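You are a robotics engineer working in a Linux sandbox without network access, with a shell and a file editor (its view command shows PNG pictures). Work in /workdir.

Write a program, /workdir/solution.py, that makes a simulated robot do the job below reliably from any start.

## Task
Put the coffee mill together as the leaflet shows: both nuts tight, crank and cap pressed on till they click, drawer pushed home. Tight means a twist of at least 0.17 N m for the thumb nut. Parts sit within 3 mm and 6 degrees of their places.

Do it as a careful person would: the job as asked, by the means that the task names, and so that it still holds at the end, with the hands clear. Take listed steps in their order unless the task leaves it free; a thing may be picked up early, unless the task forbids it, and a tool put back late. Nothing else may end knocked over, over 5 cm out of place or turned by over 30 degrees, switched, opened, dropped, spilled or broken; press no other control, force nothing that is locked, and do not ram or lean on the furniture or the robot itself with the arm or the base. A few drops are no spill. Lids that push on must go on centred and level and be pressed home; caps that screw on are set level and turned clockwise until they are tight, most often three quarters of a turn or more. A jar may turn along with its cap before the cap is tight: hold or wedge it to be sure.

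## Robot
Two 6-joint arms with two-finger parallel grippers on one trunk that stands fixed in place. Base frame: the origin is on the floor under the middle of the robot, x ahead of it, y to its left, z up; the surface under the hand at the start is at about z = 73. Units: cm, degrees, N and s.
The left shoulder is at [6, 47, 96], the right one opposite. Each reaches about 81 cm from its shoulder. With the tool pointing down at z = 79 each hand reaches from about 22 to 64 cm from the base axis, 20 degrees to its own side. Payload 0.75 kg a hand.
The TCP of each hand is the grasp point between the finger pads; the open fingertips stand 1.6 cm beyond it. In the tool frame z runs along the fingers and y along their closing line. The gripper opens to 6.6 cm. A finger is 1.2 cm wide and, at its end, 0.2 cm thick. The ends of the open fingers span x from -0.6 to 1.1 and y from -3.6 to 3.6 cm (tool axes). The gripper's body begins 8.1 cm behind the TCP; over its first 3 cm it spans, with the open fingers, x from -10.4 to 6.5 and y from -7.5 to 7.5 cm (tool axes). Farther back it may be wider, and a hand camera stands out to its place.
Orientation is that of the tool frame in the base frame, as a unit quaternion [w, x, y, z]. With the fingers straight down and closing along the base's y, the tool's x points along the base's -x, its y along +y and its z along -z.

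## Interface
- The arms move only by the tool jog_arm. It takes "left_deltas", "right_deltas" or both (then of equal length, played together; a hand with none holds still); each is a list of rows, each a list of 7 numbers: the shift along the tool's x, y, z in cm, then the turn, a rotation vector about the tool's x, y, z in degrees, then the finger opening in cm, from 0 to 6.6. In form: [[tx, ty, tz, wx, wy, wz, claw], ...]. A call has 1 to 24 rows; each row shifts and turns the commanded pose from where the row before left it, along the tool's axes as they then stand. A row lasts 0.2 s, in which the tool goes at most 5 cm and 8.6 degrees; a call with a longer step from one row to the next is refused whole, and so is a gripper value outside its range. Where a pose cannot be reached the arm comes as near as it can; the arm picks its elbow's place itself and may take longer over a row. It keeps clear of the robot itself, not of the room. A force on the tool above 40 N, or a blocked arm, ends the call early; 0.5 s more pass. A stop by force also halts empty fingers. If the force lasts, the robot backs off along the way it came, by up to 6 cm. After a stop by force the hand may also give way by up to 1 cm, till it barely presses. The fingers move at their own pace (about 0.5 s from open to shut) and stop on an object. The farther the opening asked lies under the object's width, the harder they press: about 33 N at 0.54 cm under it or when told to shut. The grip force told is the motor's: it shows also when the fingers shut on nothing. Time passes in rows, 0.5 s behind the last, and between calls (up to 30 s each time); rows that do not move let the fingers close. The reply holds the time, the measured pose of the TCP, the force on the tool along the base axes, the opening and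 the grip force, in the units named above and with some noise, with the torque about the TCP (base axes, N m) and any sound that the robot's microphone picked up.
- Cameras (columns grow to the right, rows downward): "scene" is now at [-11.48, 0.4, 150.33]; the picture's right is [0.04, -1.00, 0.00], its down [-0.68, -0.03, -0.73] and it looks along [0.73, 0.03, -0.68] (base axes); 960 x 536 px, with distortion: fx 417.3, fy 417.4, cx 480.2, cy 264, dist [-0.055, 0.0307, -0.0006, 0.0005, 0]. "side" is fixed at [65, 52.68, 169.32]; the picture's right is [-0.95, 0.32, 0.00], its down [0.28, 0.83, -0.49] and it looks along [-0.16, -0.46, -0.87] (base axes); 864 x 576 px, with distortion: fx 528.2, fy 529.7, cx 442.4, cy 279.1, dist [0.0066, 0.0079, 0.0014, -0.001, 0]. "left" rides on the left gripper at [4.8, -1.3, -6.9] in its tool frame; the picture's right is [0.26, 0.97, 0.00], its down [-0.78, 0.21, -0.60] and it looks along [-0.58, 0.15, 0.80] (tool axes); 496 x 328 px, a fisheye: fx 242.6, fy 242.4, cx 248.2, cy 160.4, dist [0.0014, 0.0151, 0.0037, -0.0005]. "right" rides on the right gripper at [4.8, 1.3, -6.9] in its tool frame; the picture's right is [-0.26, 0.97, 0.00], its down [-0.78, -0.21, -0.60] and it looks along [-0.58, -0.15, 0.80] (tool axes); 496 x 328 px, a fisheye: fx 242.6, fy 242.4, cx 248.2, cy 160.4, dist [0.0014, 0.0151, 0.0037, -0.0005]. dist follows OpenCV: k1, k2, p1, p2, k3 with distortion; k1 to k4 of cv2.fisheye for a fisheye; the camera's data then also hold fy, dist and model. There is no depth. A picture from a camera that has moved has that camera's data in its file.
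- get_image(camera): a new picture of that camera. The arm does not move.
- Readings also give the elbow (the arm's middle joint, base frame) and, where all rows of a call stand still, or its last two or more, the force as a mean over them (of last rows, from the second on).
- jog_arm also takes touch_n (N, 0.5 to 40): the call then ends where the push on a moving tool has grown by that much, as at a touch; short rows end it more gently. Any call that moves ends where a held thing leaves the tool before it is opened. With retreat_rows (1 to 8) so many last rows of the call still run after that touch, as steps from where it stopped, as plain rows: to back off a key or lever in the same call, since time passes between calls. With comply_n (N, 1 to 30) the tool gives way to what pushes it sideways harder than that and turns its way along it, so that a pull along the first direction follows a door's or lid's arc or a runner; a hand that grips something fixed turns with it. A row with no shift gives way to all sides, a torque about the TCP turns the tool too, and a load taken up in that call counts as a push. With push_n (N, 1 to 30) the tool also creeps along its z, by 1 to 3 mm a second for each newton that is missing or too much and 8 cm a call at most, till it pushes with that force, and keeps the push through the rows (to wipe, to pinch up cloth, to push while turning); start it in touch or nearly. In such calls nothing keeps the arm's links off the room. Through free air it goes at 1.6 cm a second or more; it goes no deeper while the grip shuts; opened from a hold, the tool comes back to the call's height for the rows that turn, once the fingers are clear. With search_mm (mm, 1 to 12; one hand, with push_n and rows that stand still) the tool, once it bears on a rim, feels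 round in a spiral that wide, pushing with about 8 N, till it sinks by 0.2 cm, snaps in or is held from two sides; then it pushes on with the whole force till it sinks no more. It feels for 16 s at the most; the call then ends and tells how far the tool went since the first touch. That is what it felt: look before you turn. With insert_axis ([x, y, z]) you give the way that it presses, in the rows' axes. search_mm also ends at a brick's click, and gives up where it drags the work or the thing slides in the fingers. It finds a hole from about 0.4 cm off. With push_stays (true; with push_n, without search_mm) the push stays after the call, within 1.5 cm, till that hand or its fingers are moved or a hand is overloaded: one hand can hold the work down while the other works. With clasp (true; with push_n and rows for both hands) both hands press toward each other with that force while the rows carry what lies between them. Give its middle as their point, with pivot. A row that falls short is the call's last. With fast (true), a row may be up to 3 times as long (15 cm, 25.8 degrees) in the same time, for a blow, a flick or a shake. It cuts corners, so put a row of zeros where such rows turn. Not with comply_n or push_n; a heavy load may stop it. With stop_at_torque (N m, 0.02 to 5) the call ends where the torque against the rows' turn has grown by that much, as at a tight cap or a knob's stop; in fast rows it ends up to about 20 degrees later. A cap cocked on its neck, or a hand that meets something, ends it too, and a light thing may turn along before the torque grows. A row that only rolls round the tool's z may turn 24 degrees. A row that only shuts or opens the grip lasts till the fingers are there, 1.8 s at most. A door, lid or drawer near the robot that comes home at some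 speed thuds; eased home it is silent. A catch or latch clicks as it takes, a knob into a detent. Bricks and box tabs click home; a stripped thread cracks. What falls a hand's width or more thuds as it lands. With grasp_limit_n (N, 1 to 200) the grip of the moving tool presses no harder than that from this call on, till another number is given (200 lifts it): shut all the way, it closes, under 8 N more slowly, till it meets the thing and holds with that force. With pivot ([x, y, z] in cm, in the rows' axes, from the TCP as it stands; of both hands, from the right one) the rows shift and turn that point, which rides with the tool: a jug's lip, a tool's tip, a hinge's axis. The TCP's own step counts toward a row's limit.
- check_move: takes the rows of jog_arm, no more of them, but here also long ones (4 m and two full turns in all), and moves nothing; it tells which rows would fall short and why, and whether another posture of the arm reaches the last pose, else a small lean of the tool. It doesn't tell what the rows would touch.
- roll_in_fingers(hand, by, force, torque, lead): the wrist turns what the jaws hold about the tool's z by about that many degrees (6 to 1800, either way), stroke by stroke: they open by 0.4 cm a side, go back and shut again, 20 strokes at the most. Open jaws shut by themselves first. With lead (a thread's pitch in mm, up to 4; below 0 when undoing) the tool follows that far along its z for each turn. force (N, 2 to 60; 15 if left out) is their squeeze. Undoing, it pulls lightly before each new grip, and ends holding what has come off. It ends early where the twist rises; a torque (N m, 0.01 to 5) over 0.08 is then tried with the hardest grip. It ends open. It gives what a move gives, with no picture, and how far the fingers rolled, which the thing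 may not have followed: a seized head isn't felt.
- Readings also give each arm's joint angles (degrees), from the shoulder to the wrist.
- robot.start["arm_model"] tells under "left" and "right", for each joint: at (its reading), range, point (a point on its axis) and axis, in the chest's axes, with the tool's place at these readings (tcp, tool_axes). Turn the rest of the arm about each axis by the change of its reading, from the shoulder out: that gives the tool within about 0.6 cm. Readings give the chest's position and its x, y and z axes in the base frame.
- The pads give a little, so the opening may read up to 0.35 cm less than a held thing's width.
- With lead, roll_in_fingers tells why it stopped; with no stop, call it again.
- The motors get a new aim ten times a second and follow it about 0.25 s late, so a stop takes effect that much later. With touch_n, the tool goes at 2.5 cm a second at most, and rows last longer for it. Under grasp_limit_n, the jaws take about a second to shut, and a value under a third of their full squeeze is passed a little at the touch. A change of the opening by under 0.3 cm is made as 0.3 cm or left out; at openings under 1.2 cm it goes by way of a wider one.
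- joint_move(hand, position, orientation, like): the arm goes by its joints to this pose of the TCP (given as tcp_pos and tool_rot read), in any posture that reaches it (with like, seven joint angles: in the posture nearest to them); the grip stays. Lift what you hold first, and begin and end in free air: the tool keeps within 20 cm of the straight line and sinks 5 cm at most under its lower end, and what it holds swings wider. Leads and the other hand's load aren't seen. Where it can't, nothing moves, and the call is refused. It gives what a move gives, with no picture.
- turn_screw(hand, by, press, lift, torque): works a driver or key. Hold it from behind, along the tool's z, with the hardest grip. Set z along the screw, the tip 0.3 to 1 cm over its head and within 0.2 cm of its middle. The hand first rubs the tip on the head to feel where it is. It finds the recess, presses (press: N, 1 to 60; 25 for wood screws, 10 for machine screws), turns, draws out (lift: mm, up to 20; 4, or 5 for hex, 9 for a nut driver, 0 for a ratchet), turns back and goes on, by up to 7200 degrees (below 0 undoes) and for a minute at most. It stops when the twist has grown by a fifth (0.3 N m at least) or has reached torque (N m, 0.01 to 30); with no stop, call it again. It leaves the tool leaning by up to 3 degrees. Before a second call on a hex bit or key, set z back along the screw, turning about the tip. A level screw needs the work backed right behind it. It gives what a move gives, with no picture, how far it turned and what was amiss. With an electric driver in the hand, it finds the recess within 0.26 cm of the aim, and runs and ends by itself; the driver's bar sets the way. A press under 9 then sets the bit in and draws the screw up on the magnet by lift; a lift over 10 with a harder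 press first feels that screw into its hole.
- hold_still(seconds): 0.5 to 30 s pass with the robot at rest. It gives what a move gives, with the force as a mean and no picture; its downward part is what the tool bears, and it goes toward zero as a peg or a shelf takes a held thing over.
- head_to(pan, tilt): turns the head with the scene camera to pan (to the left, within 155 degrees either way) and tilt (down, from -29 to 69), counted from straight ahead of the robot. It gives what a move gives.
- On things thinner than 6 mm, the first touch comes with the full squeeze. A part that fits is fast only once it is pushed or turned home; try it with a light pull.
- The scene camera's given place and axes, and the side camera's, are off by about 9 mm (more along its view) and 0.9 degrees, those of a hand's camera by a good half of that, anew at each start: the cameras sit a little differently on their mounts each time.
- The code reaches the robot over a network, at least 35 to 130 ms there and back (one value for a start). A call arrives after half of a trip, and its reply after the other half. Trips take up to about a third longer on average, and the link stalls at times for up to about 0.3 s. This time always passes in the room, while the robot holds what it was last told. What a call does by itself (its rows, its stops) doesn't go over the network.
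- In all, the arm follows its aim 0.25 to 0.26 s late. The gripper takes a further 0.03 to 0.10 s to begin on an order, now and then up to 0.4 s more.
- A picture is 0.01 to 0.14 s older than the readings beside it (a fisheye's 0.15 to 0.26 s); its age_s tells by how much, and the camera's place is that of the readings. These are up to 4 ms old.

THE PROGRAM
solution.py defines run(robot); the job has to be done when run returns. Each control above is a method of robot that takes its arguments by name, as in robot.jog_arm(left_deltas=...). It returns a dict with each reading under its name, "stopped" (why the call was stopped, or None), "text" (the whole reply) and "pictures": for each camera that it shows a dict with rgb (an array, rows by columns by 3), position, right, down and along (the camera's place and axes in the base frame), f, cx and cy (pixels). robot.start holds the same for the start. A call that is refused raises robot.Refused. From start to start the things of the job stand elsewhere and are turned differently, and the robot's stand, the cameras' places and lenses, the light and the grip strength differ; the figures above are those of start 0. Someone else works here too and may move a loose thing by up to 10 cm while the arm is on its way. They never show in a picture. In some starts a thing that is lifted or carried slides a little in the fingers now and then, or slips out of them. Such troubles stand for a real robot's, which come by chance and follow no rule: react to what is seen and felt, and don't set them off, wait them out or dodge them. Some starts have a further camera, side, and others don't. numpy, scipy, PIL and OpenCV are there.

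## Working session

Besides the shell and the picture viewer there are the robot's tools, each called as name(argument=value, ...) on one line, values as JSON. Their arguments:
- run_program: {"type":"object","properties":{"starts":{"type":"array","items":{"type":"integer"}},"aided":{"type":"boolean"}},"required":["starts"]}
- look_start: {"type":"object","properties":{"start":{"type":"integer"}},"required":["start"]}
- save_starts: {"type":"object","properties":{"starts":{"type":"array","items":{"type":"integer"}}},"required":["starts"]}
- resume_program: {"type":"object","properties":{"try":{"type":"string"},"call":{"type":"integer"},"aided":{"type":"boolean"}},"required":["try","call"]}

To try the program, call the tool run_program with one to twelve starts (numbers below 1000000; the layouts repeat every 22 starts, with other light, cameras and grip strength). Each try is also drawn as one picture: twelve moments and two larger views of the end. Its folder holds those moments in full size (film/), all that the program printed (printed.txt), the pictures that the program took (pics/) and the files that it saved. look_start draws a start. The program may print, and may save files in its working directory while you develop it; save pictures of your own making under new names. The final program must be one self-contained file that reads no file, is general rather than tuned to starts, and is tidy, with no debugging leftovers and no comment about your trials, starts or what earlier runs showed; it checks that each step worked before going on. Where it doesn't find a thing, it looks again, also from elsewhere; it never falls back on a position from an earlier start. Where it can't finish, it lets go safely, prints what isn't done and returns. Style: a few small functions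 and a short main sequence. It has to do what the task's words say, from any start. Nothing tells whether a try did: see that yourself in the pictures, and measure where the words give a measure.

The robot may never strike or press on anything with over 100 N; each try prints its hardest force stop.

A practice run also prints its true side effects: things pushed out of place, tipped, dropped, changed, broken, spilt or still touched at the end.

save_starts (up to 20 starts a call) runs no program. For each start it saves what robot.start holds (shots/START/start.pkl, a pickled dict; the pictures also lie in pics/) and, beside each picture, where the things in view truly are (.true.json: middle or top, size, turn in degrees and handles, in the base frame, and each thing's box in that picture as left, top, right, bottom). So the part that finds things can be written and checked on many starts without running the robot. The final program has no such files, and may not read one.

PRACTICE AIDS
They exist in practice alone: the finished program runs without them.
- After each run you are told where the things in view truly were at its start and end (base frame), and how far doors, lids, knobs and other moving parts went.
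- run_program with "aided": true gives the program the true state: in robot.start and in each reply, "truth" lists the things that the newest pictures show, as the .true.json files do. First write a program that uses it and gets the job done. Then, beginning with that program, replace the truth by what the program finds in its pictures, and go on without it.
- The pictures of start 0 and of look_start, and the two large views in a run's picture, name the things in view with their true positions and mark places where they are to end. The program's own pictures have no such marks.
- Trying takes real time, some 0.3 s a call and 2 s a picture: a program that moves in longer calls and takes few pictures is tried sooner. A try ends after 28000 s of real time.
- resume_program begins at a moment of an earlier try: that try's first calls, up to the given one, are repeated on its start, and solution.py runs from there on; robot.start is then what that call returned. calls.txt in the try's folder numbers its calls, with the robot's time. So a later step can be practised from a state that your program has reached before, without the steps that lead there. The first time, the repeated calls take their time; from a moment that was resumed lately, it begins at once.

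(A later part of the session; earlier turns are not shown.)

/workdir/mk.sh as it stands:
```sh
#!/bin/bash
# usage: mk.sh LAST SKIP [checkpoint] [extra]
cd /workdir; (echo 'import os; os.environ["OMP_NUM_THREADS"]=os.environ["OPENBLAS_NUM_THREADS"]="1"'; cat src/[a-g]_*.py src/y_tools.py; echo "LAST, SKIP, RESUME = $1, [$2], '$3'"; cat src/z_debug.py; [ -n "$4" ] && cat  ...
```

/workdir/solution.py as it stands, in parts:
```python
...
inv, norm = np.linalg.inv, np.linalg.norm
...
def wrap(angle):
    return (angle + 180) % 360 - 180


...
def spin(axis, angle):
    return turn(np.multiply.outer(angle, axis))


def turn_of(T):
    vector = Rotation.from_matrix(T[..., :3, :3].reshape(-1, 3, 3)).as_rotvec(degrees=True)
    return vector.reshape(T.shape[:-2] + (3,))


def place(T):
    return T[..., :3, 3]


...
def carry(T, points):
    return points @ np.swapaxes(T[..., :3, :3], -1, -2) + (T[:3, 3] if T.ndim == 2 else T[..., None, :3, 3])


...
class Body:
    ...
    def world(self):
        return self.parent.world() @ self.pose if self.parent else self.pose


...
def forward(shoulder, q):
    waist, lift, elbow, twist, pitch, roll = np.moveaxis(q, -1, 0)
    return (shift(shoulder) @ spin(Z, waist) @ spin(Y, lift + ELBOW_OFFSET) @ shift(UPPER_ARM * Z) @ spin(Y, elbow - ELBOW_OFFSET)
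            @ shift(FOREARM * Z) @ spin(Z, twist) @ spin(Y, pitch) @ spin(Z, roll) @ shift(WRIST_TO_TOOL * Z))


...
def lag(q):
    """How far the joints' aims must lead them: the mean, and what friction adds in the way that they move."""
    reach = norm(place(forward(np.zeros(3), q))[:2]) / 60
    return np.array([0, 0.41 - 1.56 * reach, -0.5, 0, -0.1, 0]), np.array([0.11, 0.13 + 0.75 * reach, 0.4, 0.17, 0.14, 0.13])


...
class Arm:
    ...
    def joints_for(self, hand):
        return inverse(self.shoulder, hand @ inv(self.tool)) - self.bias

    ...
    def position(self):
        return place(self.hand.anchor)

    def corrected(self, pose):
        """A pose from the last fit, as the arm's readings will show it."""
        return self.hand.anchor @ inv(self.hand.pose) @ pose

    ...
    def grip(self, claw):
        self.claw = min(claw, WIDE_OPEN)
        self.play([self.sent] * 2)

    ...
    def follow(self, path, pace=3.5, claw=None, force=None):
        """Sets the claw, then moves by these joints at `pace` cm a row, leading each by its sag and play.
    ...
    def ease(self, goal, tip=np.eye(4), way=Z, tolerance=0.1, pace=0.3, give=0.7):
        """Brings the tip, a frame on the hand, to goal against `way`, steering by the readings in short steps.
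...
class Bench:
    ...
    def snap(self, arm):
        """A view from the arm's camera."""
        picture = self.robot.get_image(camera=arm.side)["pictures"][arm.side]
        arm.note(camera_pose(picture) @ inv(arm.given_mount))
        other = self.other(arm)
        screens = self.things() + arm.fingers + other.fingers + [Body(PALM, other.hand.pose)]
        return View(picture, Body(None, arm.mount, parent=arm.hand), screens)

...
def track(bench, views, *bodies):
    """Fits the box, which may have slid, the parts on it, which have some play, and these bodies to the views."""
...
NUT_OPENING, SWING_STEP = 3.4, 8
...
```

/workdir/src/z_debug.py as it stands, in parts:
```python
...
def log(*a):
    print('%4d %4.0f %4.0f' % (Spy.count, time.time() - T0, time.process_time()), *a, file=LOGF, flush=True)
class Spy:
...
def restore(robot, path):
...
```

```bash
cd /workdir && cp solution.py bak/final_048.py && cat > x9.py <<'E'

def run(robot):
    robot = Spy(robot)
    try:
        bench, _ = restore(robot, RESUME)
        arm, nut = bench.arms[0], bench.parts[3]
        arm.sent = forward(arm.shoulder, arm.q + lag(arm.q)[0]); arm.claw = NUT_OPENING
        track(bench, [bench.snap(arm)])
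        N = arm.corrected(bench.mill.world() @ nut.goal); H0 = arm.hand.anchor
        log('in nut frame', place(inv(N) @ H0), carry(inv(N) @ H0, np.array([0, 0, 0.85])))
        def yaw():
            bench.snap(arm); ts = Spy.truth['thumb nut']; t = min(ts, key=lambda t: norm(np.array(t['centre']) - place(N)))
            return t['yaw'], Spy.truth['mill box'][0]['yaw'], t['centre'][2]
        def sweep(angles, claw, tag, look=0):
            hands = N @ spin(Z, np.array(angles, float)) @ inv(N) @ H0
            if norm(arm.position() - place(hands[0])) > 0.25: arm.ease(hands[0], tolerance=0.15)
            arm.grip(claw); out = []
            for k, h in enumerate(hands[1:]):
                arm.follow([arm.joints_for(h)], 20)
                out.append((round(turn_of(arm.hand.anchor @ inv(H0))[2], 1), float(arm.torque[2]), float(arm.gap)) + ((yaw()[0],) if look else ()))
            arm.grip(NUT_OPENING)
            log('EXP', tag, claw, ' '.join('/'.join(str(float(x)) for x in o) for o in out), yaw())
        def back(a, b): arm.follow(arm.joints_for(N @ spin(Z, np.linspace(a, b, 6)[1:]) @ inv(N) @ H0), 20, NUT_OPENING)
        cw = np.arange(0, -41, -2)
        log('EXP start', yaw())
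        sweep(cw, NUT_OPENING, 'open'); back(-40, 0)
        sweep(cw, 0, 'shut')
        sweep(cw[::-2], NUT_OPENING, 'open back'); back(0, -40)
        y0 = yaw()[0]
        for i in range(12):
            sweep(cw[::-2], 0, 'undo', look=i == 0)
            if abs(wrap(yaw()[0] - y0)) > 45: break
            back(0, -40)
        else: back(-40, 0)
        for i in range(4):
            sweep(np.arange(0, -40, -3), 0, 'tighten', look=1); back(-39, 0)
    except Exception: log(traceback.format_exc()); print(traceback.format_exc()[-300:])
E
./mk.sh 10 "" /workdir/runs/044_start144/ck_4.pkl x9.py; sed -n 584p runs/044_start144/calls.txt
```

```text
2214 solution.py
584 1126.6 s jog_arm
```

resume_program(try="044_start144", call=584, aided=true)

```text
start 144: the program ran to its end; ended at 1367 s after 267 calls; force stops 0; side effects: mill box is still touched; picture: runs/048_start144/film.png
truly, at the start (base frame, cm): burr spindle middle [55.3, 21.0, 79.5], turned 111.0 degrees; burr ring middle [50.0, 22.0, 75.3], turned -90.0 degrees; bean hopper middle [50.8, -18.2, 77.2], turned -1.0 degrees; hopper lid middle [66.8, -14.7, 75.4], turned 157.0 degrees; setting collar middle [42.3, -28.6, 75.1], turned -3.0 degrees; grounds drawer middle [40.1, 17.2, 76.1], turned -158.0 degrees; thumb nut middle [62.1, -21.8, 75.3], turned 125.0 degrees; thumb nut middle [43.5, 3.7, 75.3], turned -90.0 degrees; mill crank middle [53.6, 29.4, 75.6], turned -121.0 degrees; spindle cap middle [42.4, -11.9, 75.4], turned -7.0 degrees; mill box middle [55.5, 0.5, 79.1], turned -90.0 degrees; coffee mill board middle [54.5, 0.5, 73.7], turned -90.0 degrees
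truly, at the end (base frame, cm): burr spindle middle [55.4, 0.7, 87.1], turned 18.0 degrees; burr ring middle [55.4, 0.7, 83.6], turned -20.0 degrees; bean hopper middle [55.4, 0.8, 84.8], turned -46.0 degrees; hopper lid middle [66.8, -14.7, 75.3], turned 157.0 degrees; setting collar middle [42.3, -28.6, 75.1], turned -3.0 degrees; grounds drawer middle [39.7, 17.2, 76.0], turned -161.0 degrees; thumb nut middle [51.0, 5.3, 83.3], turned 48.0 degrees; thumb nut middle [43.5, 3.7, 75.3], turned -90.0 degrees; mill crank middle [53.7, 29.3, 75.6], turned -122.0 degrees; spindle cap middle [42.4, -11.9, 75.4], turned -7.0 degrees; mill box middle [55.4, 0.8, 79.1], turned -91.0 degrees; coffee mill board middle [54.5, 0.5, 73.7], turned -90.0 degrees; coffee mill leaflet middle [80.5, 28.7, 86.3], turned -87.0 degrees
```

```bash
cd /workdir && cp bak/final_048.py solution.py; grep "EXP\|in nut" runs/048_start144/log.txt | cut -c15-
```

```text
 in nut frame [-0.36  0.15  2.09] [ 0.01 -0.02  1.34]
 EXP start (45.0, -91.0, 83.3)
 EXP open 3.4 -2.0/0.03/3.38 -4.0/0.02/3.38 -6.0/0.01/3.38 -7.9/0.02/3.38 -10.0/-0.05/3.38 -12.0/0.04/3.38 -13.9/-0.02/3.38 -15.9/0.0/3.38 -17.9/0.01/3.38 -20.0/-0.04/3.38 -22.0/-0.05/3.38 -24.2/-0.02/3.38 -26.0/-0.04/3.38 -28.1/-0.02/3.38 -29.9/0.03/3.38 -32.0/0.02/3.38 -33.8/0.03/3.38 -36.1/0.08/3.38 -37.7/0.04/3.38 -40.2/0.03/3.38 (45.0, -91.0, 83.3)
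 EXP shut 0 -1.0/0.27/2.38 -2.7/0.3/2.38 -5.2/0.16/2.38 -7.1/0.22/2.38 -10.2/0.11/2.38 -11.6/0.12/2.38 -14.5/0.09/2.35 -16.3/0.03/2.34 -17.8/0.1/2.34 -19.7/0.13/2.33 -21.4/0.26/2.33 -23.0/0.25/2.33 -24.7/0.35/2.34 -27.7/0.3/2.35 -29.9/0.23/2.36 -31.4/0.26/2.38 -34.2/0.27/2.38 -35.9/0.26/2.38 -38.1/0.2/2.38 -40.1/0.19/2.38 (42.0, -92.0, 83.3)
 EXP open back 3.4 -37.7/-0.02/3.38 -33.2/-0.03/3.38 -29.1/0.0/3.38 -24.8/0.0/3.38 -20.4/0.0/3.38 -16.3/-0.01/3.38 -12.5/0.0/3.38 -8.2/-0.05/3.38 -4.3/-0.06/3.38 -0.1/-0.08/3.38 (42.0, -92.0, 83.3)
 EXP undo 0 -37.1/-0.26/2.39/43.0 -32.5/-0.17/2.38/43.0 -28.1/-0.08/2.36/43.0 -24.6/-0.13/2.34/43.0 -20.7/-0.22/2.33/44.0 -17.3/-0.33/2.34/44.0 -12.7/-0.27/2.35/45.0 -8.5/-0.19/2.38/45.0 -4.0/-0.21/2.38/45.0 0.3/-0.18/2.38/46.0 (46.0, -91.0, 83.3)
 EXP undo 0 -36.3/-0.25/2.38 -32.5/-0.25/2.38 -28.1/-0.17/2.38 -23.6/-0.05/2.35 -20.0/-0.1/2.33 -16.3/-0.18/2.33 -12.9/-0.33/2.34 -8.5/-0.33/2.35 -4.2/-0.24/2.38 0.2/-0.23/2.38 (51.0, -91.0, 83.3)
 EXP undo 0 -36.6/-0.29/2.36 -32.5/-0.29/2.38 -28.0/-0.23/2.38 -23.9/-0.15/2.38 -19.7/-0.1/2.36 -15.5/-0.12/2.34 -12.3/-0.28/2.33 -8.5/-0.28/2.33 -4.5/-0.29/2.33 -0.5/-0.3/2.33 (62.0, -91.0, 83.3)
 EXP undo 0 -35.9/-0.14/2.33 -32.1/-0.15/2.32 -27.8/-0.1/2.32 -24.0/-0.14/2.32 -20.0/-0.09/2.32 -15.6/-0.07/2.32 -11.6/-0.08/2.32 -7.8/-0.07/2.32 -3.4/-0.11/2.32 0.8/-0.06/2.32 (96.0, -91.0, 83.3)
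 EXP tighten 0 -2.4/0.09/2.33/92.0 -5.7/0.1/2.33/89.0 -8.3/0.11/2.33/86.0 -11.3/0.06/2.33/84.0 -14.9/0.07/2.33/80.0 -17.2/0.04/2.33/78.0 -20.7/0.08/2.33/74.0 -23.8/0.09/2.33/71.0 -26.7/0.15/2.33/69.0 -29.0/0.14/2.33/66.0 -32.7/0.19/2.33/63.0 -35.4/0.27/2.33/61.0 -37.9/0.27/2.33/58.0 (58.0, -91.0, 83.3)
 EXP tighten 0 -3.2/0.2/2.34/58.0 -5.8/0.16/2.33/58.0 -8.3/0.24/2.33/58.0 -11.4/0.33/2.34/56.0 -14.3/0.28/2.34/54.0 -17.5/0.29/2.35/53.0 -20.6/0.28/2.36/52.0 -24.1/0.18/2.38/52.0 -27.2/0.14/2.38/52.0 -30.3/0.23/2.38/52.0 -33.4/0.14/2.38/52.0 -36.7/0.14/2.35/52.0 -39.5/0.15/2.34/52.0 (52.0, -91.0, 83.3)
 EXP tighten 0 -2.9/0.13/2.38/52.0 -5.9/0.06/2.36/52.0 -9.2/0.01/2.34/52.0 -11.9/0.22/2.33/52.0 -14.3/0.19/2.33/51.0 -17.2/0.31/2.34/51.0 -20.1/0.24/2.35/51.0 -23.7/0.21/2.38/50.0 -26.7/0.22/2.38/50.0 -30.2/0.24/2.38/50.0 -33.3/0.11/2.38/50.0 -36.5/0.17/2.36/50.0 -39.4/0.09/2.34/50.0 (50.0, -91.0, 83.3)
 EXP tighten 0 -2.6/0.19/2.38/50.0 -5.8/0.16/2.38/50.0 -9.6/-0.05/2.35/50.0 -12.0/0.05/2.34/50.0 -14.7/0.17/2.33/50.0 -17.2/0.3/2.33/49.0 -20.1/0.28/2.34/49.0 -23.7/0.27/2.36/49.0 -26.8/0.26/2.38/48.0 -29.9/0.25/2.38/48.0 -33.4/0.14/2.38/48.0 -36.0/0.16/2.38/48.0 -39.2/0.19/2.36/48.0 (48.0, -91.0, 83.3)
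```

```bash
cd /workdir && cat src/[a-g]_*.py > solution.py && python3 -m py_compile solution.py && md5sum solution.py bak/final_048.py && tail -22 solution.py
```

```text
a77e8eb1a0a78fa5ed65389144c4ca79  solution.py
a77e8eb1a0a78fa5ed65389144c4ca79  bak/final_048.py
            if attempt:
                recover(bench)
            return step(bench, *arguments)
        except (Trouble, bench.robot.Refused) as trouble:
            print(f"Setback: {trouble}.")
    raise Trouble("too many setbacks")


def run(robot):
    bench = Bench(robot)
    steps = [("finding the mill", get_ready), ("finding the parts", survey),
             *[(f"fitting the {part.kind.name}", assemble, part) for part in bench.parts],
             ("putting the box back", put_back), ("squaring the crank", square_crank), ("taking the hands clear", recover)]
    try:
        while steps:
            persist(bench, *steps[0][1:])
            del steps[0]
        print("The mill is put together.")
    except Trouble:
        print(f"Stopped. Not done: {', '.join(step[0] for step in steps)}.")
        with contextlib.suppress(Trouble):
            persist(bench, recover)
```

run_program(starts=[164,165,166,167,168,169,170,171,172,173,174,182], aided=false)

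```text
start 164: the program ran to its end; ended at 2304 s after 1363 calls; force stops 0; side effects: none; picture: runs/049_start164/film.png
truly, at the start (base frame, cm): burr spindle middle [58.2, 34.5, 79.5], turned -148.0 degrees; burr ring middle [43.9, 29.2, 75.3], turned -117.0 degrees; bean hopper middle [40.8, -19.5, 77.1], turned -17.0 degrees; hopper lid middle [58.7, -33.6, 75.4], turned -87.0 degrees; setting collar middle [50.2, -36.1, 74.5], turned 87.0 degrees; grounds drawer middle [41.1, 1.8, 76.4], turned 102.0 degrees; thumb nut middle [43.2, -8.8, 75.3], turned -93.0 degrees; thumb nut middle [68.5, -18.9, 74.0], turned -39.0 degrees; mill crank middle [55.5, 21.0, 75.6], turned -102.0 degrees; spindle cap middle [42.4, -27.5, 75.4], turned -179.0 degrees; mill box middle [55.5, 0.5, 79.1], turned -90.0 degrees; coffee mill board middle [54.5, 0.5, 73.7], turned -90.0 degrees
truly, at the end (base frame, cm): burr spindle middle [55.5, 0.2, 87.1], turned 141.0 degrees; burr ring middle [55.4, 0.2, 83.6], turned -86.0 degrees; bean hopper middle [55.5, 0.3, 84.8], turned -46.0 degrees; hopper lid middle [55.5, 0.2, 87.7], turned 29.0 degrees; setting collar middle [55.5, 0.1, 89.2], turned -147.0 degrees; grounds drawer middle [52.7, 0.3, 77.4], turned -92.0 degrees; thumb nut middle [51.2, 4.9, 83.3], turned 147.0 degrees; thumb nut middle [59.7, -4.2, 83.3], turned -24.0 degrees; mill crank middle [55.5, -3.7, 91.4], turned -90.0 degrees; spindle cap middle [55.5, 0.0, 92.1], turned -100.0 degrees
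The mill is put together.

start 165: the program ran to its end; ended at 2291 s after 1341 calls; force stops 0; side effects: none; picture: runs/049_start165/film.png
truly, at the start (base frame, cm): burr spindle middle [54.8, 13.2, 79.5], turned -40.0 degrees; burr ring middle [48.1, 29.2, 75.3], turned 78.0 degrees; bean hopper middle [56.2, -15.9, 77.2], turned -177.0 degrees; hopper lid middle [41.7, -27.4, 75.4], turned -54.0 degrees; setting collar middle [61.8, -36.1, 75.1], turned -151.0 degrees; grounds drawer middle [42.6, -1.5, 76.4], turned -5.0 degrees; thumb nut middle [54.5, -35.0, 75.3], turned -65.0 degrees; thumb nut middle [49.6, -26.0, 75.3], turned -120.0 degrees; mill crank middle [57.1, 24.1, 75.6], turned -73.0 degrees; spindle cap middle [56.0, -26.9, 75.4], turned -64.0 degrees; mill box middle [55.5, -4.5, 79.1], turned -90.0 degrees; coffee mill board middle [54.5, -4.5, 73.7], turned -90.0 degrees
truly, at the end (base frame, cm): burr spindle middle [56.0, -4.2, 87.1], turned -116.0 degrees; burr ring middle [55.9, -4.2, 83.6], turned 106.0 degrees; bean hopper middle [56.0, -4.2, 84.8], turned 134.0 degrees; hopper lid middle [56.0, -4.2, 87.7], turned -88.0 degrees; setting collar middle [56.0, -4.3, 89.2], turned -148.0 degrees; grounds drawer middle [53.2, -4.0, 77.4], turned -91.0 degrees; thumb nut middle [51.6, 0.3, 83.3], turned -171.0 degrees; thumb nut middle [60.3, -8.6, 83.3], turned -176.0 degrees; mill crank middle [56.0, -8.1, 91.5], turned -91.0 degrees; spindle cap middle [56.0, -4.4, 92.0], turned -130.0 degrees
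The mill is put together.

start 166: the program ran to its end; ended at 2492 s after 1499 calls; force stops 0; side effects: none; picture: runs/049_start166/film.png
truly, at the start (base frame, cm): burr spindle middle [55.3, 21.0, 79.5], turned 111.0 degrees; burr ring middle [50.0, 22.0, 75.3], turned -90.0 degrees; bean hopper middle [50.8, -18.2, 77.2], turned -1.0 degrees; hopper lid middle [66.8, -14.7, 75.4], turned 157.0 degrees; setting collar middle [42.3, -28.6, 75.1], turned -3.0 degrees; grounds drawer middle [40.1, 17.2, 76.1], turned -158.0 degrees; thumb nut middle [62.1, -21.8, 75.3], turned 125.0 degrees; thumb nut middle [43.5, 3.7, 75.3], turned -90.0 degrees; mill crank middle [53.6, 29.4, 75.6], turned -121.0 degrees; spindle cap middle [42.4, -11.9, 75.4], turned -7.0 degrees; coffee filter pot middle [44.5, 88.0, 75.5], turned -90.0 degrees; tall cup middle [55.0, 87.0, 76.9], turned -90.0 degrees; filter lid middle [35.5, 92.5, 75.0], turned -90.0 degrees; filter press plate middle [39.0, 101.0, 75.4], turned -90.0 degrees; filter saucer middle [51.0, 99.5, 73.7], turned -90.0 degrees; mill box middle [55.5, 0.5, 79.1], turned -90.0 degrees
truly, at the end (base frame, cm): burr spindle middle [55.3, 0.2, 87.1], turned 160.0 degrees; burr ring middle [55.3, 0.4, 83.6], turned -25.0 degrees; bean hopper middle [55.4, 0.3, 84.8], turned -50.0 degrees; hopper lid middle [55.3, 0.3, 87.7], turned -178.0 degrees; setting collar middle [55.3, 0.2, 89.2], turned -95.0 degrees; grounds drawer middle [52.6, 0.5, 77.4], turned -94.0 degrees; thumb nut middle [51.3, 5.1, 83.3], turned 111.0 degrees; thumb nut middle [59.4, -4.4, 83.3], turned -74.0 degrees; mill crank middle [55.3, -3.6, 91.5], turned -91.0 degrees; spindle cap middle [55.3, 0.1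, 92.0], turned 13.0 degrees
The mill is put together.

start 167: the program ran to its end; ended at 2601 s after 1476 calls; force stops 0; side effects: none; picture: runs/049_start167/film.png
truly, at the start (base frame, cm): burr spindle middle [62.4, 28.6, 79.5], turned -67.0 degrees; burr ring middle [50.0, 17.0, 75.3], turned -90.0 degrees; bean hopper middle [64.0, -35.2, 77.2], turned -144.0 degrees; hopper lid middle [51.2, -31.7, 75.4], turned -178.0 degrees; setting collar middle [40.7, -7.9, 74.5], turned -140.0 degrees; grounds drawer middle [50.1, -19.1, 76.4], turned 49.0 degrees; thumb nut middle [47.8, -40.6, 74.0], turned -111.0 degrees; thumb nut middle [42.1, -1.9, 75.3], turned 48.0 degrees; mill crank middle [62.9, 14.6, 75.6], turned 92.0 degrees; mill box middle [55.5, -4.5, 79.1], turned -90.0 degrees; coffee mill board middle [54.5, -4.5, 73.7], turned -90.0 degrees
truly, at the end (base frame, cm): burr spindle middle [55.6, -4.9, 87.1], turned -118.0 degrees; burr ring middle [55.6, -4.7, 83.6], turned -54.0 degrees; bean hopper middle [55.6, -4.8, 84.8], turned -45.0 degrees; hopper lid middle [55.6, -4.9, 87.7], turned 98.0 degrees; setting collar middle [55.6, -5.0, 89.2], turned 78.0 degrees; grounds drawer middle [52.8, -4.6, 77.4], turned -90.0 degrees; thumb nut middle [51.2, -0.3, 83.3], turned -51.0 degrees; thumb nut middle [60.0, -9.1, 83.3], turned 83.0 degrees; mill crank middle [55.6, -8.8, 91.4], turned -90.0 degrees; spindle cap middle [55.6, -5.1, 92.1], turned -52.0 degrees
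The mill is put together.

start 168: the program ran to its end; ended at 2476 s after 1461 calls; force stops 0; side effects: none; picture: runs/049_start168/film.png
truly, at the start (base frame, cm): burr spindle middle [60.8, 33.2, 79.5], turned 7.0 degrees; burr ring middle [45.1, 6.2, 75.3], turned -93.0 degrees; bean hopper middle [60.8, -12.4, 77.2], turned -8.0 degrees; hopper lid middle [53.7, -35.6, 74.9], turned 113.0 degrees; setting collar middle [60.6, -28.1, 75.1], turned -136.0 degrees; grounds drawer middle [40.2, 23.4, 76.1], turned -15.0 degrees; thumb nut middle [42.9, -5.9, 75.3], turned 49.0 degrees; thumb nut middle [65.5, -34.1, 75.3], turned 91.0 degrees; mill crank middle [52.6, 29.3, 75.6], turned -64.0 degrees; spindle cap middle [46.8, -11.1, 75.4], turned 76.0 degrees; mill box middle [55.5, 0.5, 79.1], turned -90.0 degrees; coffee mill board middle [54.5, 0.5, 73.7], turned -90.0 degrees
truly, at the end (base frame, cm): burr spindle middle [55.1, -0.1, 87.1], turned -115.0 degrees; burr ring middle [55.1, 0.1, 83.6], turned -114.0 degrees; bean hopper middle [55.1, 0.1, 84.8], turned -50.0 degrees; hopper lid middle [55.1, 0.0, 87.7], turned -105.0 degrees; setting collar middle [55.1, -0.1, 89.2], turned -94.0 degrees; grounds drawer middle [52.3, 0.3, 77.4], turned -94.0 degrees; thumb nut middle [59.1, -4.7, 83.3], turned 86.0 degrees; thumb nut middle [51.2, 4.8, 83.3], turned 27.0 degrees; mill crank middle [54.7, -3.9, 91.5], turned -96.0 degrees; spindle cap middle [55.1, -0.2, 92.0], turned 17.0 degrees
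The mill is put together.

start 169: the program ran to its end; ended at 2442 s after 1439 calls; force stops 0; side effects: none; picture: runs/049_start169/film.png
truly, at the start (base frame, cm): burr spindle middle [56.4, 32.2, 78.0], turned -81.0 degrees; burr ring middle [46.3, 21.2, 75.3], turned 64.0 degrees; bean hopper middle [56.5, -17.5, 77.2], turned -165.0 degrees; hopper lid middle [68.5, -28.4, 74.9], turned 110.0 degrees; setting collar middle [63.1, -35.1, 75.1], turned -2.0 degrees; grounds drawer middle [51.3, 8.4, 76.4], turned -90.0 degrees; thumb nut middle [70.8, -19.3, 73.8], turned 119.0 degrees; thumb nut middle [44.3, -1.7, 75.3], turned -43.0 degrees; mill crank middle [61.1, 23.7, 75.6], turned 115.0 degrees; spindle cap middle [49.4, -26.2, 75.4], turned -177.0 degrees; mill box middle [55.5, -4.5, 79.1], turned -90.0 degrees; coffee mill board middle [54.5, -4.5, 73.7], turned -90.0 degrees
truly, at the end (base frame, cm): burr spindle middle [55.6, -4.9, 87.1], turned -78.0 degrees; burr ring middle [55.6, -4.8, 83.6], turned -40.0 degrees; bean hopper middle [55.6, -4.8, 84.8], turned 128.0 degrees; hopper lid middle [55.7, -4.9, 87.7], turned 170.0 degrees; setting collar middle [55.7, -4.9, 89.2], turned 37.0 degrees; grounds drawer middle [52.9, -4.5, 77.4], turned -96.0 degrees; thumb nut middle [51.7, 0.0, 83.3], turned -153.0 degrees; thumb nut middle [59.5, -9.7, 83.3], turned -41.0 degrees; mill crank middle [55.1, -8.7, 91.5], turned -98.0 degrees; spindle cap middle [55.6, -5.0, 92.0], turned 95.0 degrees
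The mill is put together.

start 170: the program ran to its end; ended at 2577 s after 1438 calls; force stops 0; side effects: none; picture: runs/049_start170/film.png
truly, at the start (base frame, cm): burr spindle middle [59.9, 25.1, 79.5], turned 52.0 degrees; burr ring middle [42.8, 4.1, 75.3], turned -105.0 degrees; bean hopper middle [53.8, -10.9, 77.2], turned -1.0 degrees; hopper lid middle [50.2, -24.9, 75.4], turned 94.0 degrees; setting collar middle [60.6, -21.6, 75.1], turned 48.0 degrees; grounds drawer middle [46.5, 20.0, 76.4], turned -28.0 degrees; thumb nut middle [40.3, -3.5, 74.0], turned -45.0 degrees; thumb nut middle [42.8, -16.8, 75.3], turned -169.0 degrees; mill crank middle [54.4, 30.7, 75.6], turned -28.0 degrees; spindle cap middle [56.7, -34.4, 75.4], turned 116.0 degrees; mill box middle [55.5, 0.5, 79.1], turned -90.0 degrees; coffee mill board middle [54.5, 0.5, 73.7], turned -90.0 degrees
truly, at the end (base frame, cm): burr spindle middle [56.1, 0.0, 87.1], turned 106.0 degrees; burr ring middle [56.1, 0.1, 83.6], turned -117.0 degrees; bean hopper middle [56.1, 0.1, 84.8], turned -42.0 degrees; hopper lid middle [56.1, 0.0, 87.7], turned -170.0 degrees; setting collar middle [56.1, 0.0, 89.2], turned 38.0 degrees; grounds drawer middle [53.3, -0.1, 77.4], turned -87.0 degrees; thumb nut middle [60.7, -4.1, 83.3], turned -162.0 degrees; thumb nut middle [51.4, 4.2, 83.3], turned -156.0 degrees; mill crank middle [56.3, -3.8, 91.5], turned -87.0 degrees; spindle cap middle [56.1, -0.1, 92.0], turned -139.0 degrees
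The mill is put together.

start 171: the program ran to its end; ended at 2446 s after 1425 calls; force stops 0; side effects: none; picture: runs/049_start171/film.png
truly, at the start (base frame, cm): burr spindle middle [62.9, 21.1, 79.5], turned -159.0 degrees; burr ring middle [44.2, 30.4, 75.3], turned -161.0 degrees; bean hopper middle [43.3, -13.4, 77.2], turned -1.0 degrees; hopper lid middle [67.1, -11.8, 75.4], turned 75.0 degrees; setting collar middle [56.4, -32.1, 75.1], turned -72.0 degrees; grounds drawer middle [46.6, 17.5, 76.4], turned -108.0 degrees; thumb nut middle [45.8, -2.9, 75.3], turned -101.0 degrees; thumb nut middle [45.8, 7.6, 75.3], turned 8.0 degrees; mill crank middle [58.2, 30.1, 75.6], turned -67.0 degrees; spindle cap middle [43.4, -32.9, 75.4], turned 90.0 degrees; mill box middle [55.5, 0.5, 79.1], turned -90.0 degrees; coffee mill board middle [54.5, 0.5, 73.7], turned -90.0 degrees
truly, at the end (base frame, cm): burr spindle middle [55.0, 0.1, 87.1], turned 178.0 degrees; burr ring middle [54.9, 0.2, 83.6], turned -85.0 degrees; bean hopper middle [54.9, 0.2, 84.8], turned -53.0 degrees; hopper lid middle [55.0, 0.2, 87.7], turned 89.0 degrees; setting collar middle [54.9, 0.1, 89.2], turned -11.0 degrees; grounds drawer middle [52.2, 0.5, 77.4], turned -98.0 degrees; thumb nut middle [58.7, -4.8, 83.3], turned -86.0 degrees; thumb nut middle [51.2, 5.1, 83.3], turned -124.0 degrees; mill crank middle [54.3, -3.6, 91.5], turned -100.0 degrees; spindle cap middle [54.9, 0.0, 92.0], turned 167.0 degrees
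The mill is put together.

start 172: the program ran to its end; ended at 2512 s after 1493 calls; force stops 0; side effects: none; picture: runs/049_start172/film.png
truly, at the start (base frame, cm): burr spindle middle [63.9, 9.8, 79.5], turned -162.0 degrees; burr ring middle [49.8, 24.3, 75.3], turned 72.0 degrees; bean hopper middle [54.5, -14.5, 77.2], turned 0.0 degrees; hopper lid middle [59.8, -25.0, 75.4], turned 72.0 degrees; setting collar middle [41.6, -22.6, 75.1], turned 44.0 degrees; grounds drawer middle [51.3, 13.4, 76.4], turned -90.0 degrees; thumb nut middle [44.3, -11.0, 75.3], turned -87.0 degrees; thumb nut middle [42.6, 0.2, 75.3], turned -81.0 degrees; mill crank middle [57.9, 39.6, 74.1], turned 62.0 degrees; spindle cap middle [66.6, -30.0, 75.4], turned 74.0 degrees; mill box middle [55.5, 0.5, 79.1], turned -90.0 degrees; coffee mill board middle [54.5, 0.5, 73.7], turned -90.0 degrees
truly, at the end (base frame, cm): burr spindle middle [55.5, 0.0, 87.1], turned -176.0 degrees; burr ring middle [55.5, 0.1, 83.6], turned 73.0 degrees; bean hopper middle [55.6, 0.1, 84.8], turned -45.0 degrees; hopper lid middle [55.6, 0.0, 87.7], turned 123.0 degrees; setting collar middle [55.6, -0.1, 89.2], turned 108.0 degrees; grounds drawer middle [52.7, 0.1, 77.4], turned -90.0 degrees; thumb nut middle [51.1, 4.5, 83.3], turned -79.0 degrees; thumb nut middle [59.9, -4.3, 83.3], turned -54.0 degrees; mill crank middle [55.4, -3.9, 91.5], turned -92.0 degrees; spindle cap middle [55.5, -0.2, 92.1], turned 121.0 degrees
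The mill is put together.

start 173: the program ran to its end; ended at 2684 s after 1498 calls; force stops 0; side effects: none; picture: runs/049_start173/film.png
truly, at the start (base frame, cm): burr spindle middle [65.1, 10.6, 79.5], turned -49.0 degrees; burr ring middle [47.0, 35.0, 75.3], turned -28.0 degrees; bean hopper middle [54.5, -14.5, 77.2], turned 0.0 degrees; hopper lid middle [61.1, -34.3, 75.4], turned -123.0 degrees; setting collar middle [41.9, -17.3, 75.1], turned -93.0 degrees; grounds drawer middle [46.8, 24.3, 76.4], turned 67.0 degrees; thumb nut middle [45.9, -3.2, 75.3], turned -175.0 degrees; thumb nut middle [69.2, -17.7, 74.2], turned -91.0 degrees; mill crank middle [54.5, 37.1, 74.9], turned -71.0 degrees; spindle cap middle [63.1, -8.6, 75.4], turned 65.0 degrees; mill box middle [55.5, 0.5, 79.1], turned -90.0 degrees; coffee mill board middle [54.5, 0.5, 73.7], turned -90.0 degrees
truly, at the end (base frame, cm): burr spindle middle [55.7, 0.1, 87.1], turned -68.0 degrees; burr ring middle [55.7, 0.2, 83.6], turned 60.0 degrees; bean hopper middle [55.7, 0.2, 84.8], turned -46.0 degrees; hopper lid middle [55.8, 0.1, 87.7], turned -114.0 degrees; setting collar middle [55.7, 0.1, 89.2], turned -144.0 degrees; grounds drawer middle [52.9, 0.1, 77.4], turned -91.0 degrees; thumb nut middle [60.0, -4.4, 83.3], turned -146.0 degrees; thumb nut middle [51.4, 4.6, 83.3], turned -82.0 degrees; mill crank middle [55.5, -3.7, 91.5], turned -93.0 degrees; spindle cap middle [55.7, 0.0, 92.0], turned 25.0 degrees
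The mill is put together.

start 174: the program ran to its end; ended at 2227 s after 1303 calls; force stops 0; side effects: none; picture: runs/049_start174/film.png
truly, at the start (base frame, cm): burr spindle middle [58.1, 27.9, 78.0], turned -122.0 degrees; burr ring middle [45.9, 11.3, 75.3], turned 80.0 degrees; bean hopper middle [56.6, -25.6, 77.2], turned 64.0 degrees; hopper lid middle [50.8, -42.2, 75.4], turned 152.0 degrees; setting collar middle [44.5, -30.0, 75.1], turned -120.0 degrees; grounds drawer middle [42.2, 1.5, 76.4], turned 1.0 degrees; thumb nut middle [67.2, -33.8, 75.3], turned -131.0 degrees; thumb nut middle [42.9, -15.6, 75.3], turned 44.0 degrees; mill crank middle [57.6, 18.5, 75.6], turned -155.0 degrees; spindle cap middle [65.2, -18.8, 75.4], turned 18.0 degrees; mill box middle [55.5, -9.5, 79.1], turned -90.0 degrees; coffee mill board middle [54.5, -9.5, 73.7], turned -90.0 degrees
truly, at the end (base frame, cm): burr spindle middle [55.5, -9.7, 87.1], turned 144.0 degrees; burr ring middle [55.5, -9.6, 83.6], turned 24.0 degrees; bean hopper middle [55.5, -9.6, 84.8], turned -47.0 degrees; hopper lid middle [55.5, -9.7, 87.7], turned 139.0 degrees; setting collar middle [55.4, -9.7, 89.2], turned -64.0 degrees; grounds drawer middle [52.7, -9.5, 77.4], turned -92.0 degrees; thumb nut middle [59.7, -14.2, 83.3], turned -160.0 degrees; thumb nut middle [51.1, -5.1, 83.3], turned 37.0 degrees; mill crank middle [55.4, -13.6, 91.5], turned -92.0 degrees; spindle cap middle [55.5, -9.9, 92.0], turned -51.0 degrees
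The mill is put together.

start 182: the program ran to its end; ended at 2288 s after 1358 calls; force stops 0; side effects: none; picture: runs/049_start182/film.png
truly, at the start (base frame, cm): burr spindle middle [61.7, 28.5, 79.5], turned 180.0 degrees; burr ring middle [42.0, 5.0, 75.3], turned 9.0 degrees; bean hopper middle [57.9, -13.9, 77.2], turned -6.0 degrees; hopper lid middle [64.5, -34.2, 75.4], turned -72.0 degrees; setting collar middle [40.4, -4.0, 74.4], turned -97.0 degrees; grounds drawer middle [53.1, 19.9, 76.4], turned 106.0 degrees; thumb nut middle [49.5, -26.2, 75.3], turned -137.0 degrees; thumb nut middle [65.3, -23.2, 75.3], turned 35.0 degrees; mill crank middle [53.7, 30.0, 76.1], turned 0.0 degrees; spindle cap middle [47.7, -15.9, 75.4], turned -110.0 degrees; mill box middle [55.5, 0.5, 79.1], turned -90.0 degrees; coffee mill board middle [54.5, 0.5, 73.7], turned -90.0 degrees
truly, at the end (base frame, cm): burr spindle middle [55.4, 0.2, 87.1], turned 177.0 degrees; burr ring middle [55.4, 0.2, 83.6], turned 24.0 degrees; bean hopper middle [55.4, 0.3, 84.8], turned -47.0 degrees; hopper lid middle [55.4, 0.2, 87.7], turned 38.0 degrees; setting collar middle [55.4, 0.1, 89.2], turned 145.0 degrees; grounds drawer middle [52.7, 0.4, 77.4], turned -92.0 degrees; thumb nut middle [59.7, -4.3, 83.3], turned -61.0 degrees; thumb nut middle [51.1, 4.8, 83.3], turned 37.0 degrees; mill crank middle [55.2, -3.7, 91.5], turned -92.0 degrees; spindle cap middle [55.4, 0.0, 92.1], turned -66.0 degrees
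The mill is put together.
```

```bash
cd /workdir && md5sum solution.py bak/final_048.py && wc -l solution.py && python -m py_compile solution.py && grep -nE "open\(|truth|pickle|\.save\(|imwrite" solution.py; ls runs | tail -14; ls runs/049_start171
```

```text
a77e8eb1a0a78fa5ed65389144c4ca79  solution.py
a77e8eb1a0a78fa5ed65389144c4ca79  bak/final_048.py
1987 solution.py
047_start160
048_start144
049_start164
049_start165
049_start166
049_start167
049_start168
049_start169
049_start170
049_start171
049_start172
049_start173
049_start174
049_start182
calls.txt
film
film.png
pics
printed.txt
solution.py
```

View /workdir/runs/049_start171/film.png

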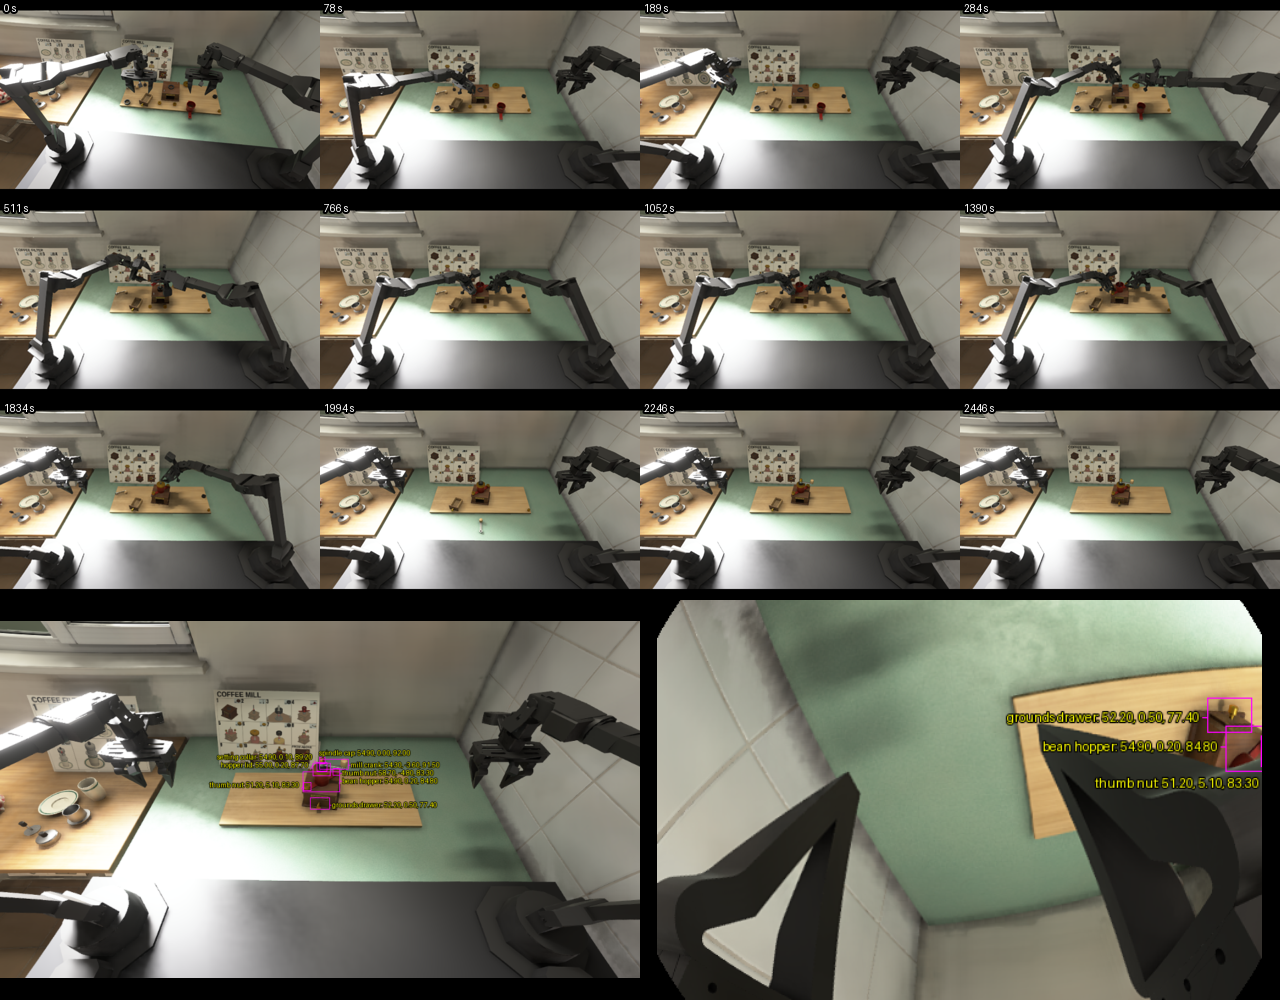

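```bash
cd /workdir && for d in runs/049_start*; do echo "== $d $(md5sum < $d/solution.py | cut -c1-8) thuds:$(grep -ci thud $d/calls.txt)"; cat $d/printed.txt | tail -8; done; echo; awk 'NR<=3' runs/049_start171/calls.txt | cut -c1-200; grep -nE " (19[0-9][0-9]|20[0-2][0-9])(\.[0-9]+)? ?s" runs/049_start171/calls.txt | cut -c1-170 | head -70
```

```text
== runs/049_start164 a77e8eb1 thuds:0
The mill is put together.
== runs/049_start165 a77e8eb1 thuds:0
The mill is put together.
== runs/049_start166 a77e8eb1 thuds:0
The mill is put together.
== runs/049_start167 a77e8eb1 thuds:0
The mill is put together.
== runs/049_start168 a77e8eb1 thuds:0
The mill is put together.
== runs/049_start169 a77e8eb1 thuds:0
The mill is put together.
== runs/049_start170 a77e8eb1 thuds:0
The mill is put together.
== runs/049_start171 a77e8eb1 thuds:0
The mill is put together.
== runs/049_start172 a77e8eb1 thuds:0
The mill is put together.
== runs/049_start173 a77e8eb1 thuds:0
The mill is put together.
== runs/049_start174 a77e8eb1 thuds:0
The mill is put together.
== runs/049_start182 a77e8eb1 thuds:0
The mill is put together.

1 3.9 s jog_arm
2 8.1 s jog_arm
3 9.3 s head_to
1027:1027 1901.1 s jog_arm
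1028:1028 1903.0 s jog_arm
1029:1029 1903.1 s get_image
1030:1030 1903.2 s get_image
1031:1031 1904.3 s jog_arm
1032:1032 1905.1 s jog_arm
1033:1033 1905.9 s jog_arm
1034:1034 1906.7 s jog_arm
1035:1035 1907.5 s jog_arm
1036:1036 1908.2 s jog_arm
1037:1037 1908.3 s get_image
1038:1038 1908.4 s get_image
1039:1039 1909.5 s jog_arm
1040:1040 1910.3 s jog_arm
1041:1041 1911.1 s jog_arm
1042:1042 1911.2 s get_image
1043:1043 1911.3 s get_image
1044:1044 1911.7 s get_image
1045:1045 1911.8 s get_image
1046:1046 1912.9 s jog_arm
1047:1047 1913.7 s jog_arm
1048:1048 1914.5 s jog_arm
1049:1049 1915.2 s jog_arm
1050:1050 1916.0 s jog_arm
1051:1051 1916.1 s get_image
1052:1052 1916.2 s get_image
1053:1053 1917.5 s jog_arm
1054:1054 1918.7 s jog_arm
1055:1055 1921.5 s jog_arm
1056:1056 1921.6 s get_image
1057:1057 1921.7 s get_image
1058:1058 1927.4 s jog_arm
1059:1059 1928.5 s jog_arm
1060:1060 1933.9 s jog_arm
1061:1061 1935.0 s head_to
1062:1062 1935.1 s get_image
1063:1063 1936.9 s jog_arm
1064:1064 1942.1 s jog_arm
1065:1065 1942.2 s get_image
1066:1066 1945.2 s jog_arm
1067:1067 1945.3 s get_image
1068:1068 1949.0 s jog_arm
1069:1069 1952.6 s jog_arm
1070:1070 1954.0 s jog_arm
1071:1071 1954.1 s get_image
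1072:1072 1956.4 s jog_arm
1073:1073 1956.5 s get_image
1074:1074 1957.3 s jog_arm
1075:1075 1958.1 s jog_arm
1076:1076 1958.9 s jog_arm
1077:1077 1959.7 s jog_arm
1078:1078 1960.9 s jog_arm
1079:1079 1963.1 s jog_arm
1080:1080 1963.2 s get_image
1081:1081 1966.3 s jog_arm
1082:1082 1971.7 s jog_arm
1083:1083 1974.8 s jog_arm
1084:1084 1977.0 s jog_arm
1085:1085 1977.8 s jog_arm
1086:1086 1978.6 s jog_arm
1087:1087 1979.4 s jog_arm
1088:1088 1980.2 s jog_arm
1089:1089 1981.0 s jog_arm
1090:1090 1981.9 s jog_arm
1091:1091 1983.1 s jog_arm
1092:1092 1985.3 s jog_arm
1093:1093 1988.1 s jog_arm
1094:1094 1992.9 s jog_arm
1095:1095 1994.0 s head_to
1096:1096 1994.1 s get_image
```

```bash
cd /workdir && grep -nE "^def .*(crank|regrip|lay|set_down|turn_over|park)" solution.py; sed -n '/^def fit_crank/,/^def /p' solution.py; sed -n '/^def run/,$p' solution.py
```

```text
1507:def set_down(bench, arm, poses):
1805:def square_crank(bench):
def run(robot):
    bench = Bench(robot)
    steps = [("finding the mill", get_ready), ("finding the parts", survey),
             *[(f"fitting the {part.kind.name}", assemble, part) for part in bench.parts],
             ("putting the box back", put_back), ("squaring the crank", square_crank), ("taking the hands clear", recover)]
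    try:
        while steps:
            persist(bench, *steps[0][1:])
            del steps[0]
        print("The mill is put together.")
    except Trouble:
        print(f"Stopped. Not done: {', '.join(step[0] for step in steps)}.")
        with contextlib.suppress(Trouble):
            persist(bench, recover)
```

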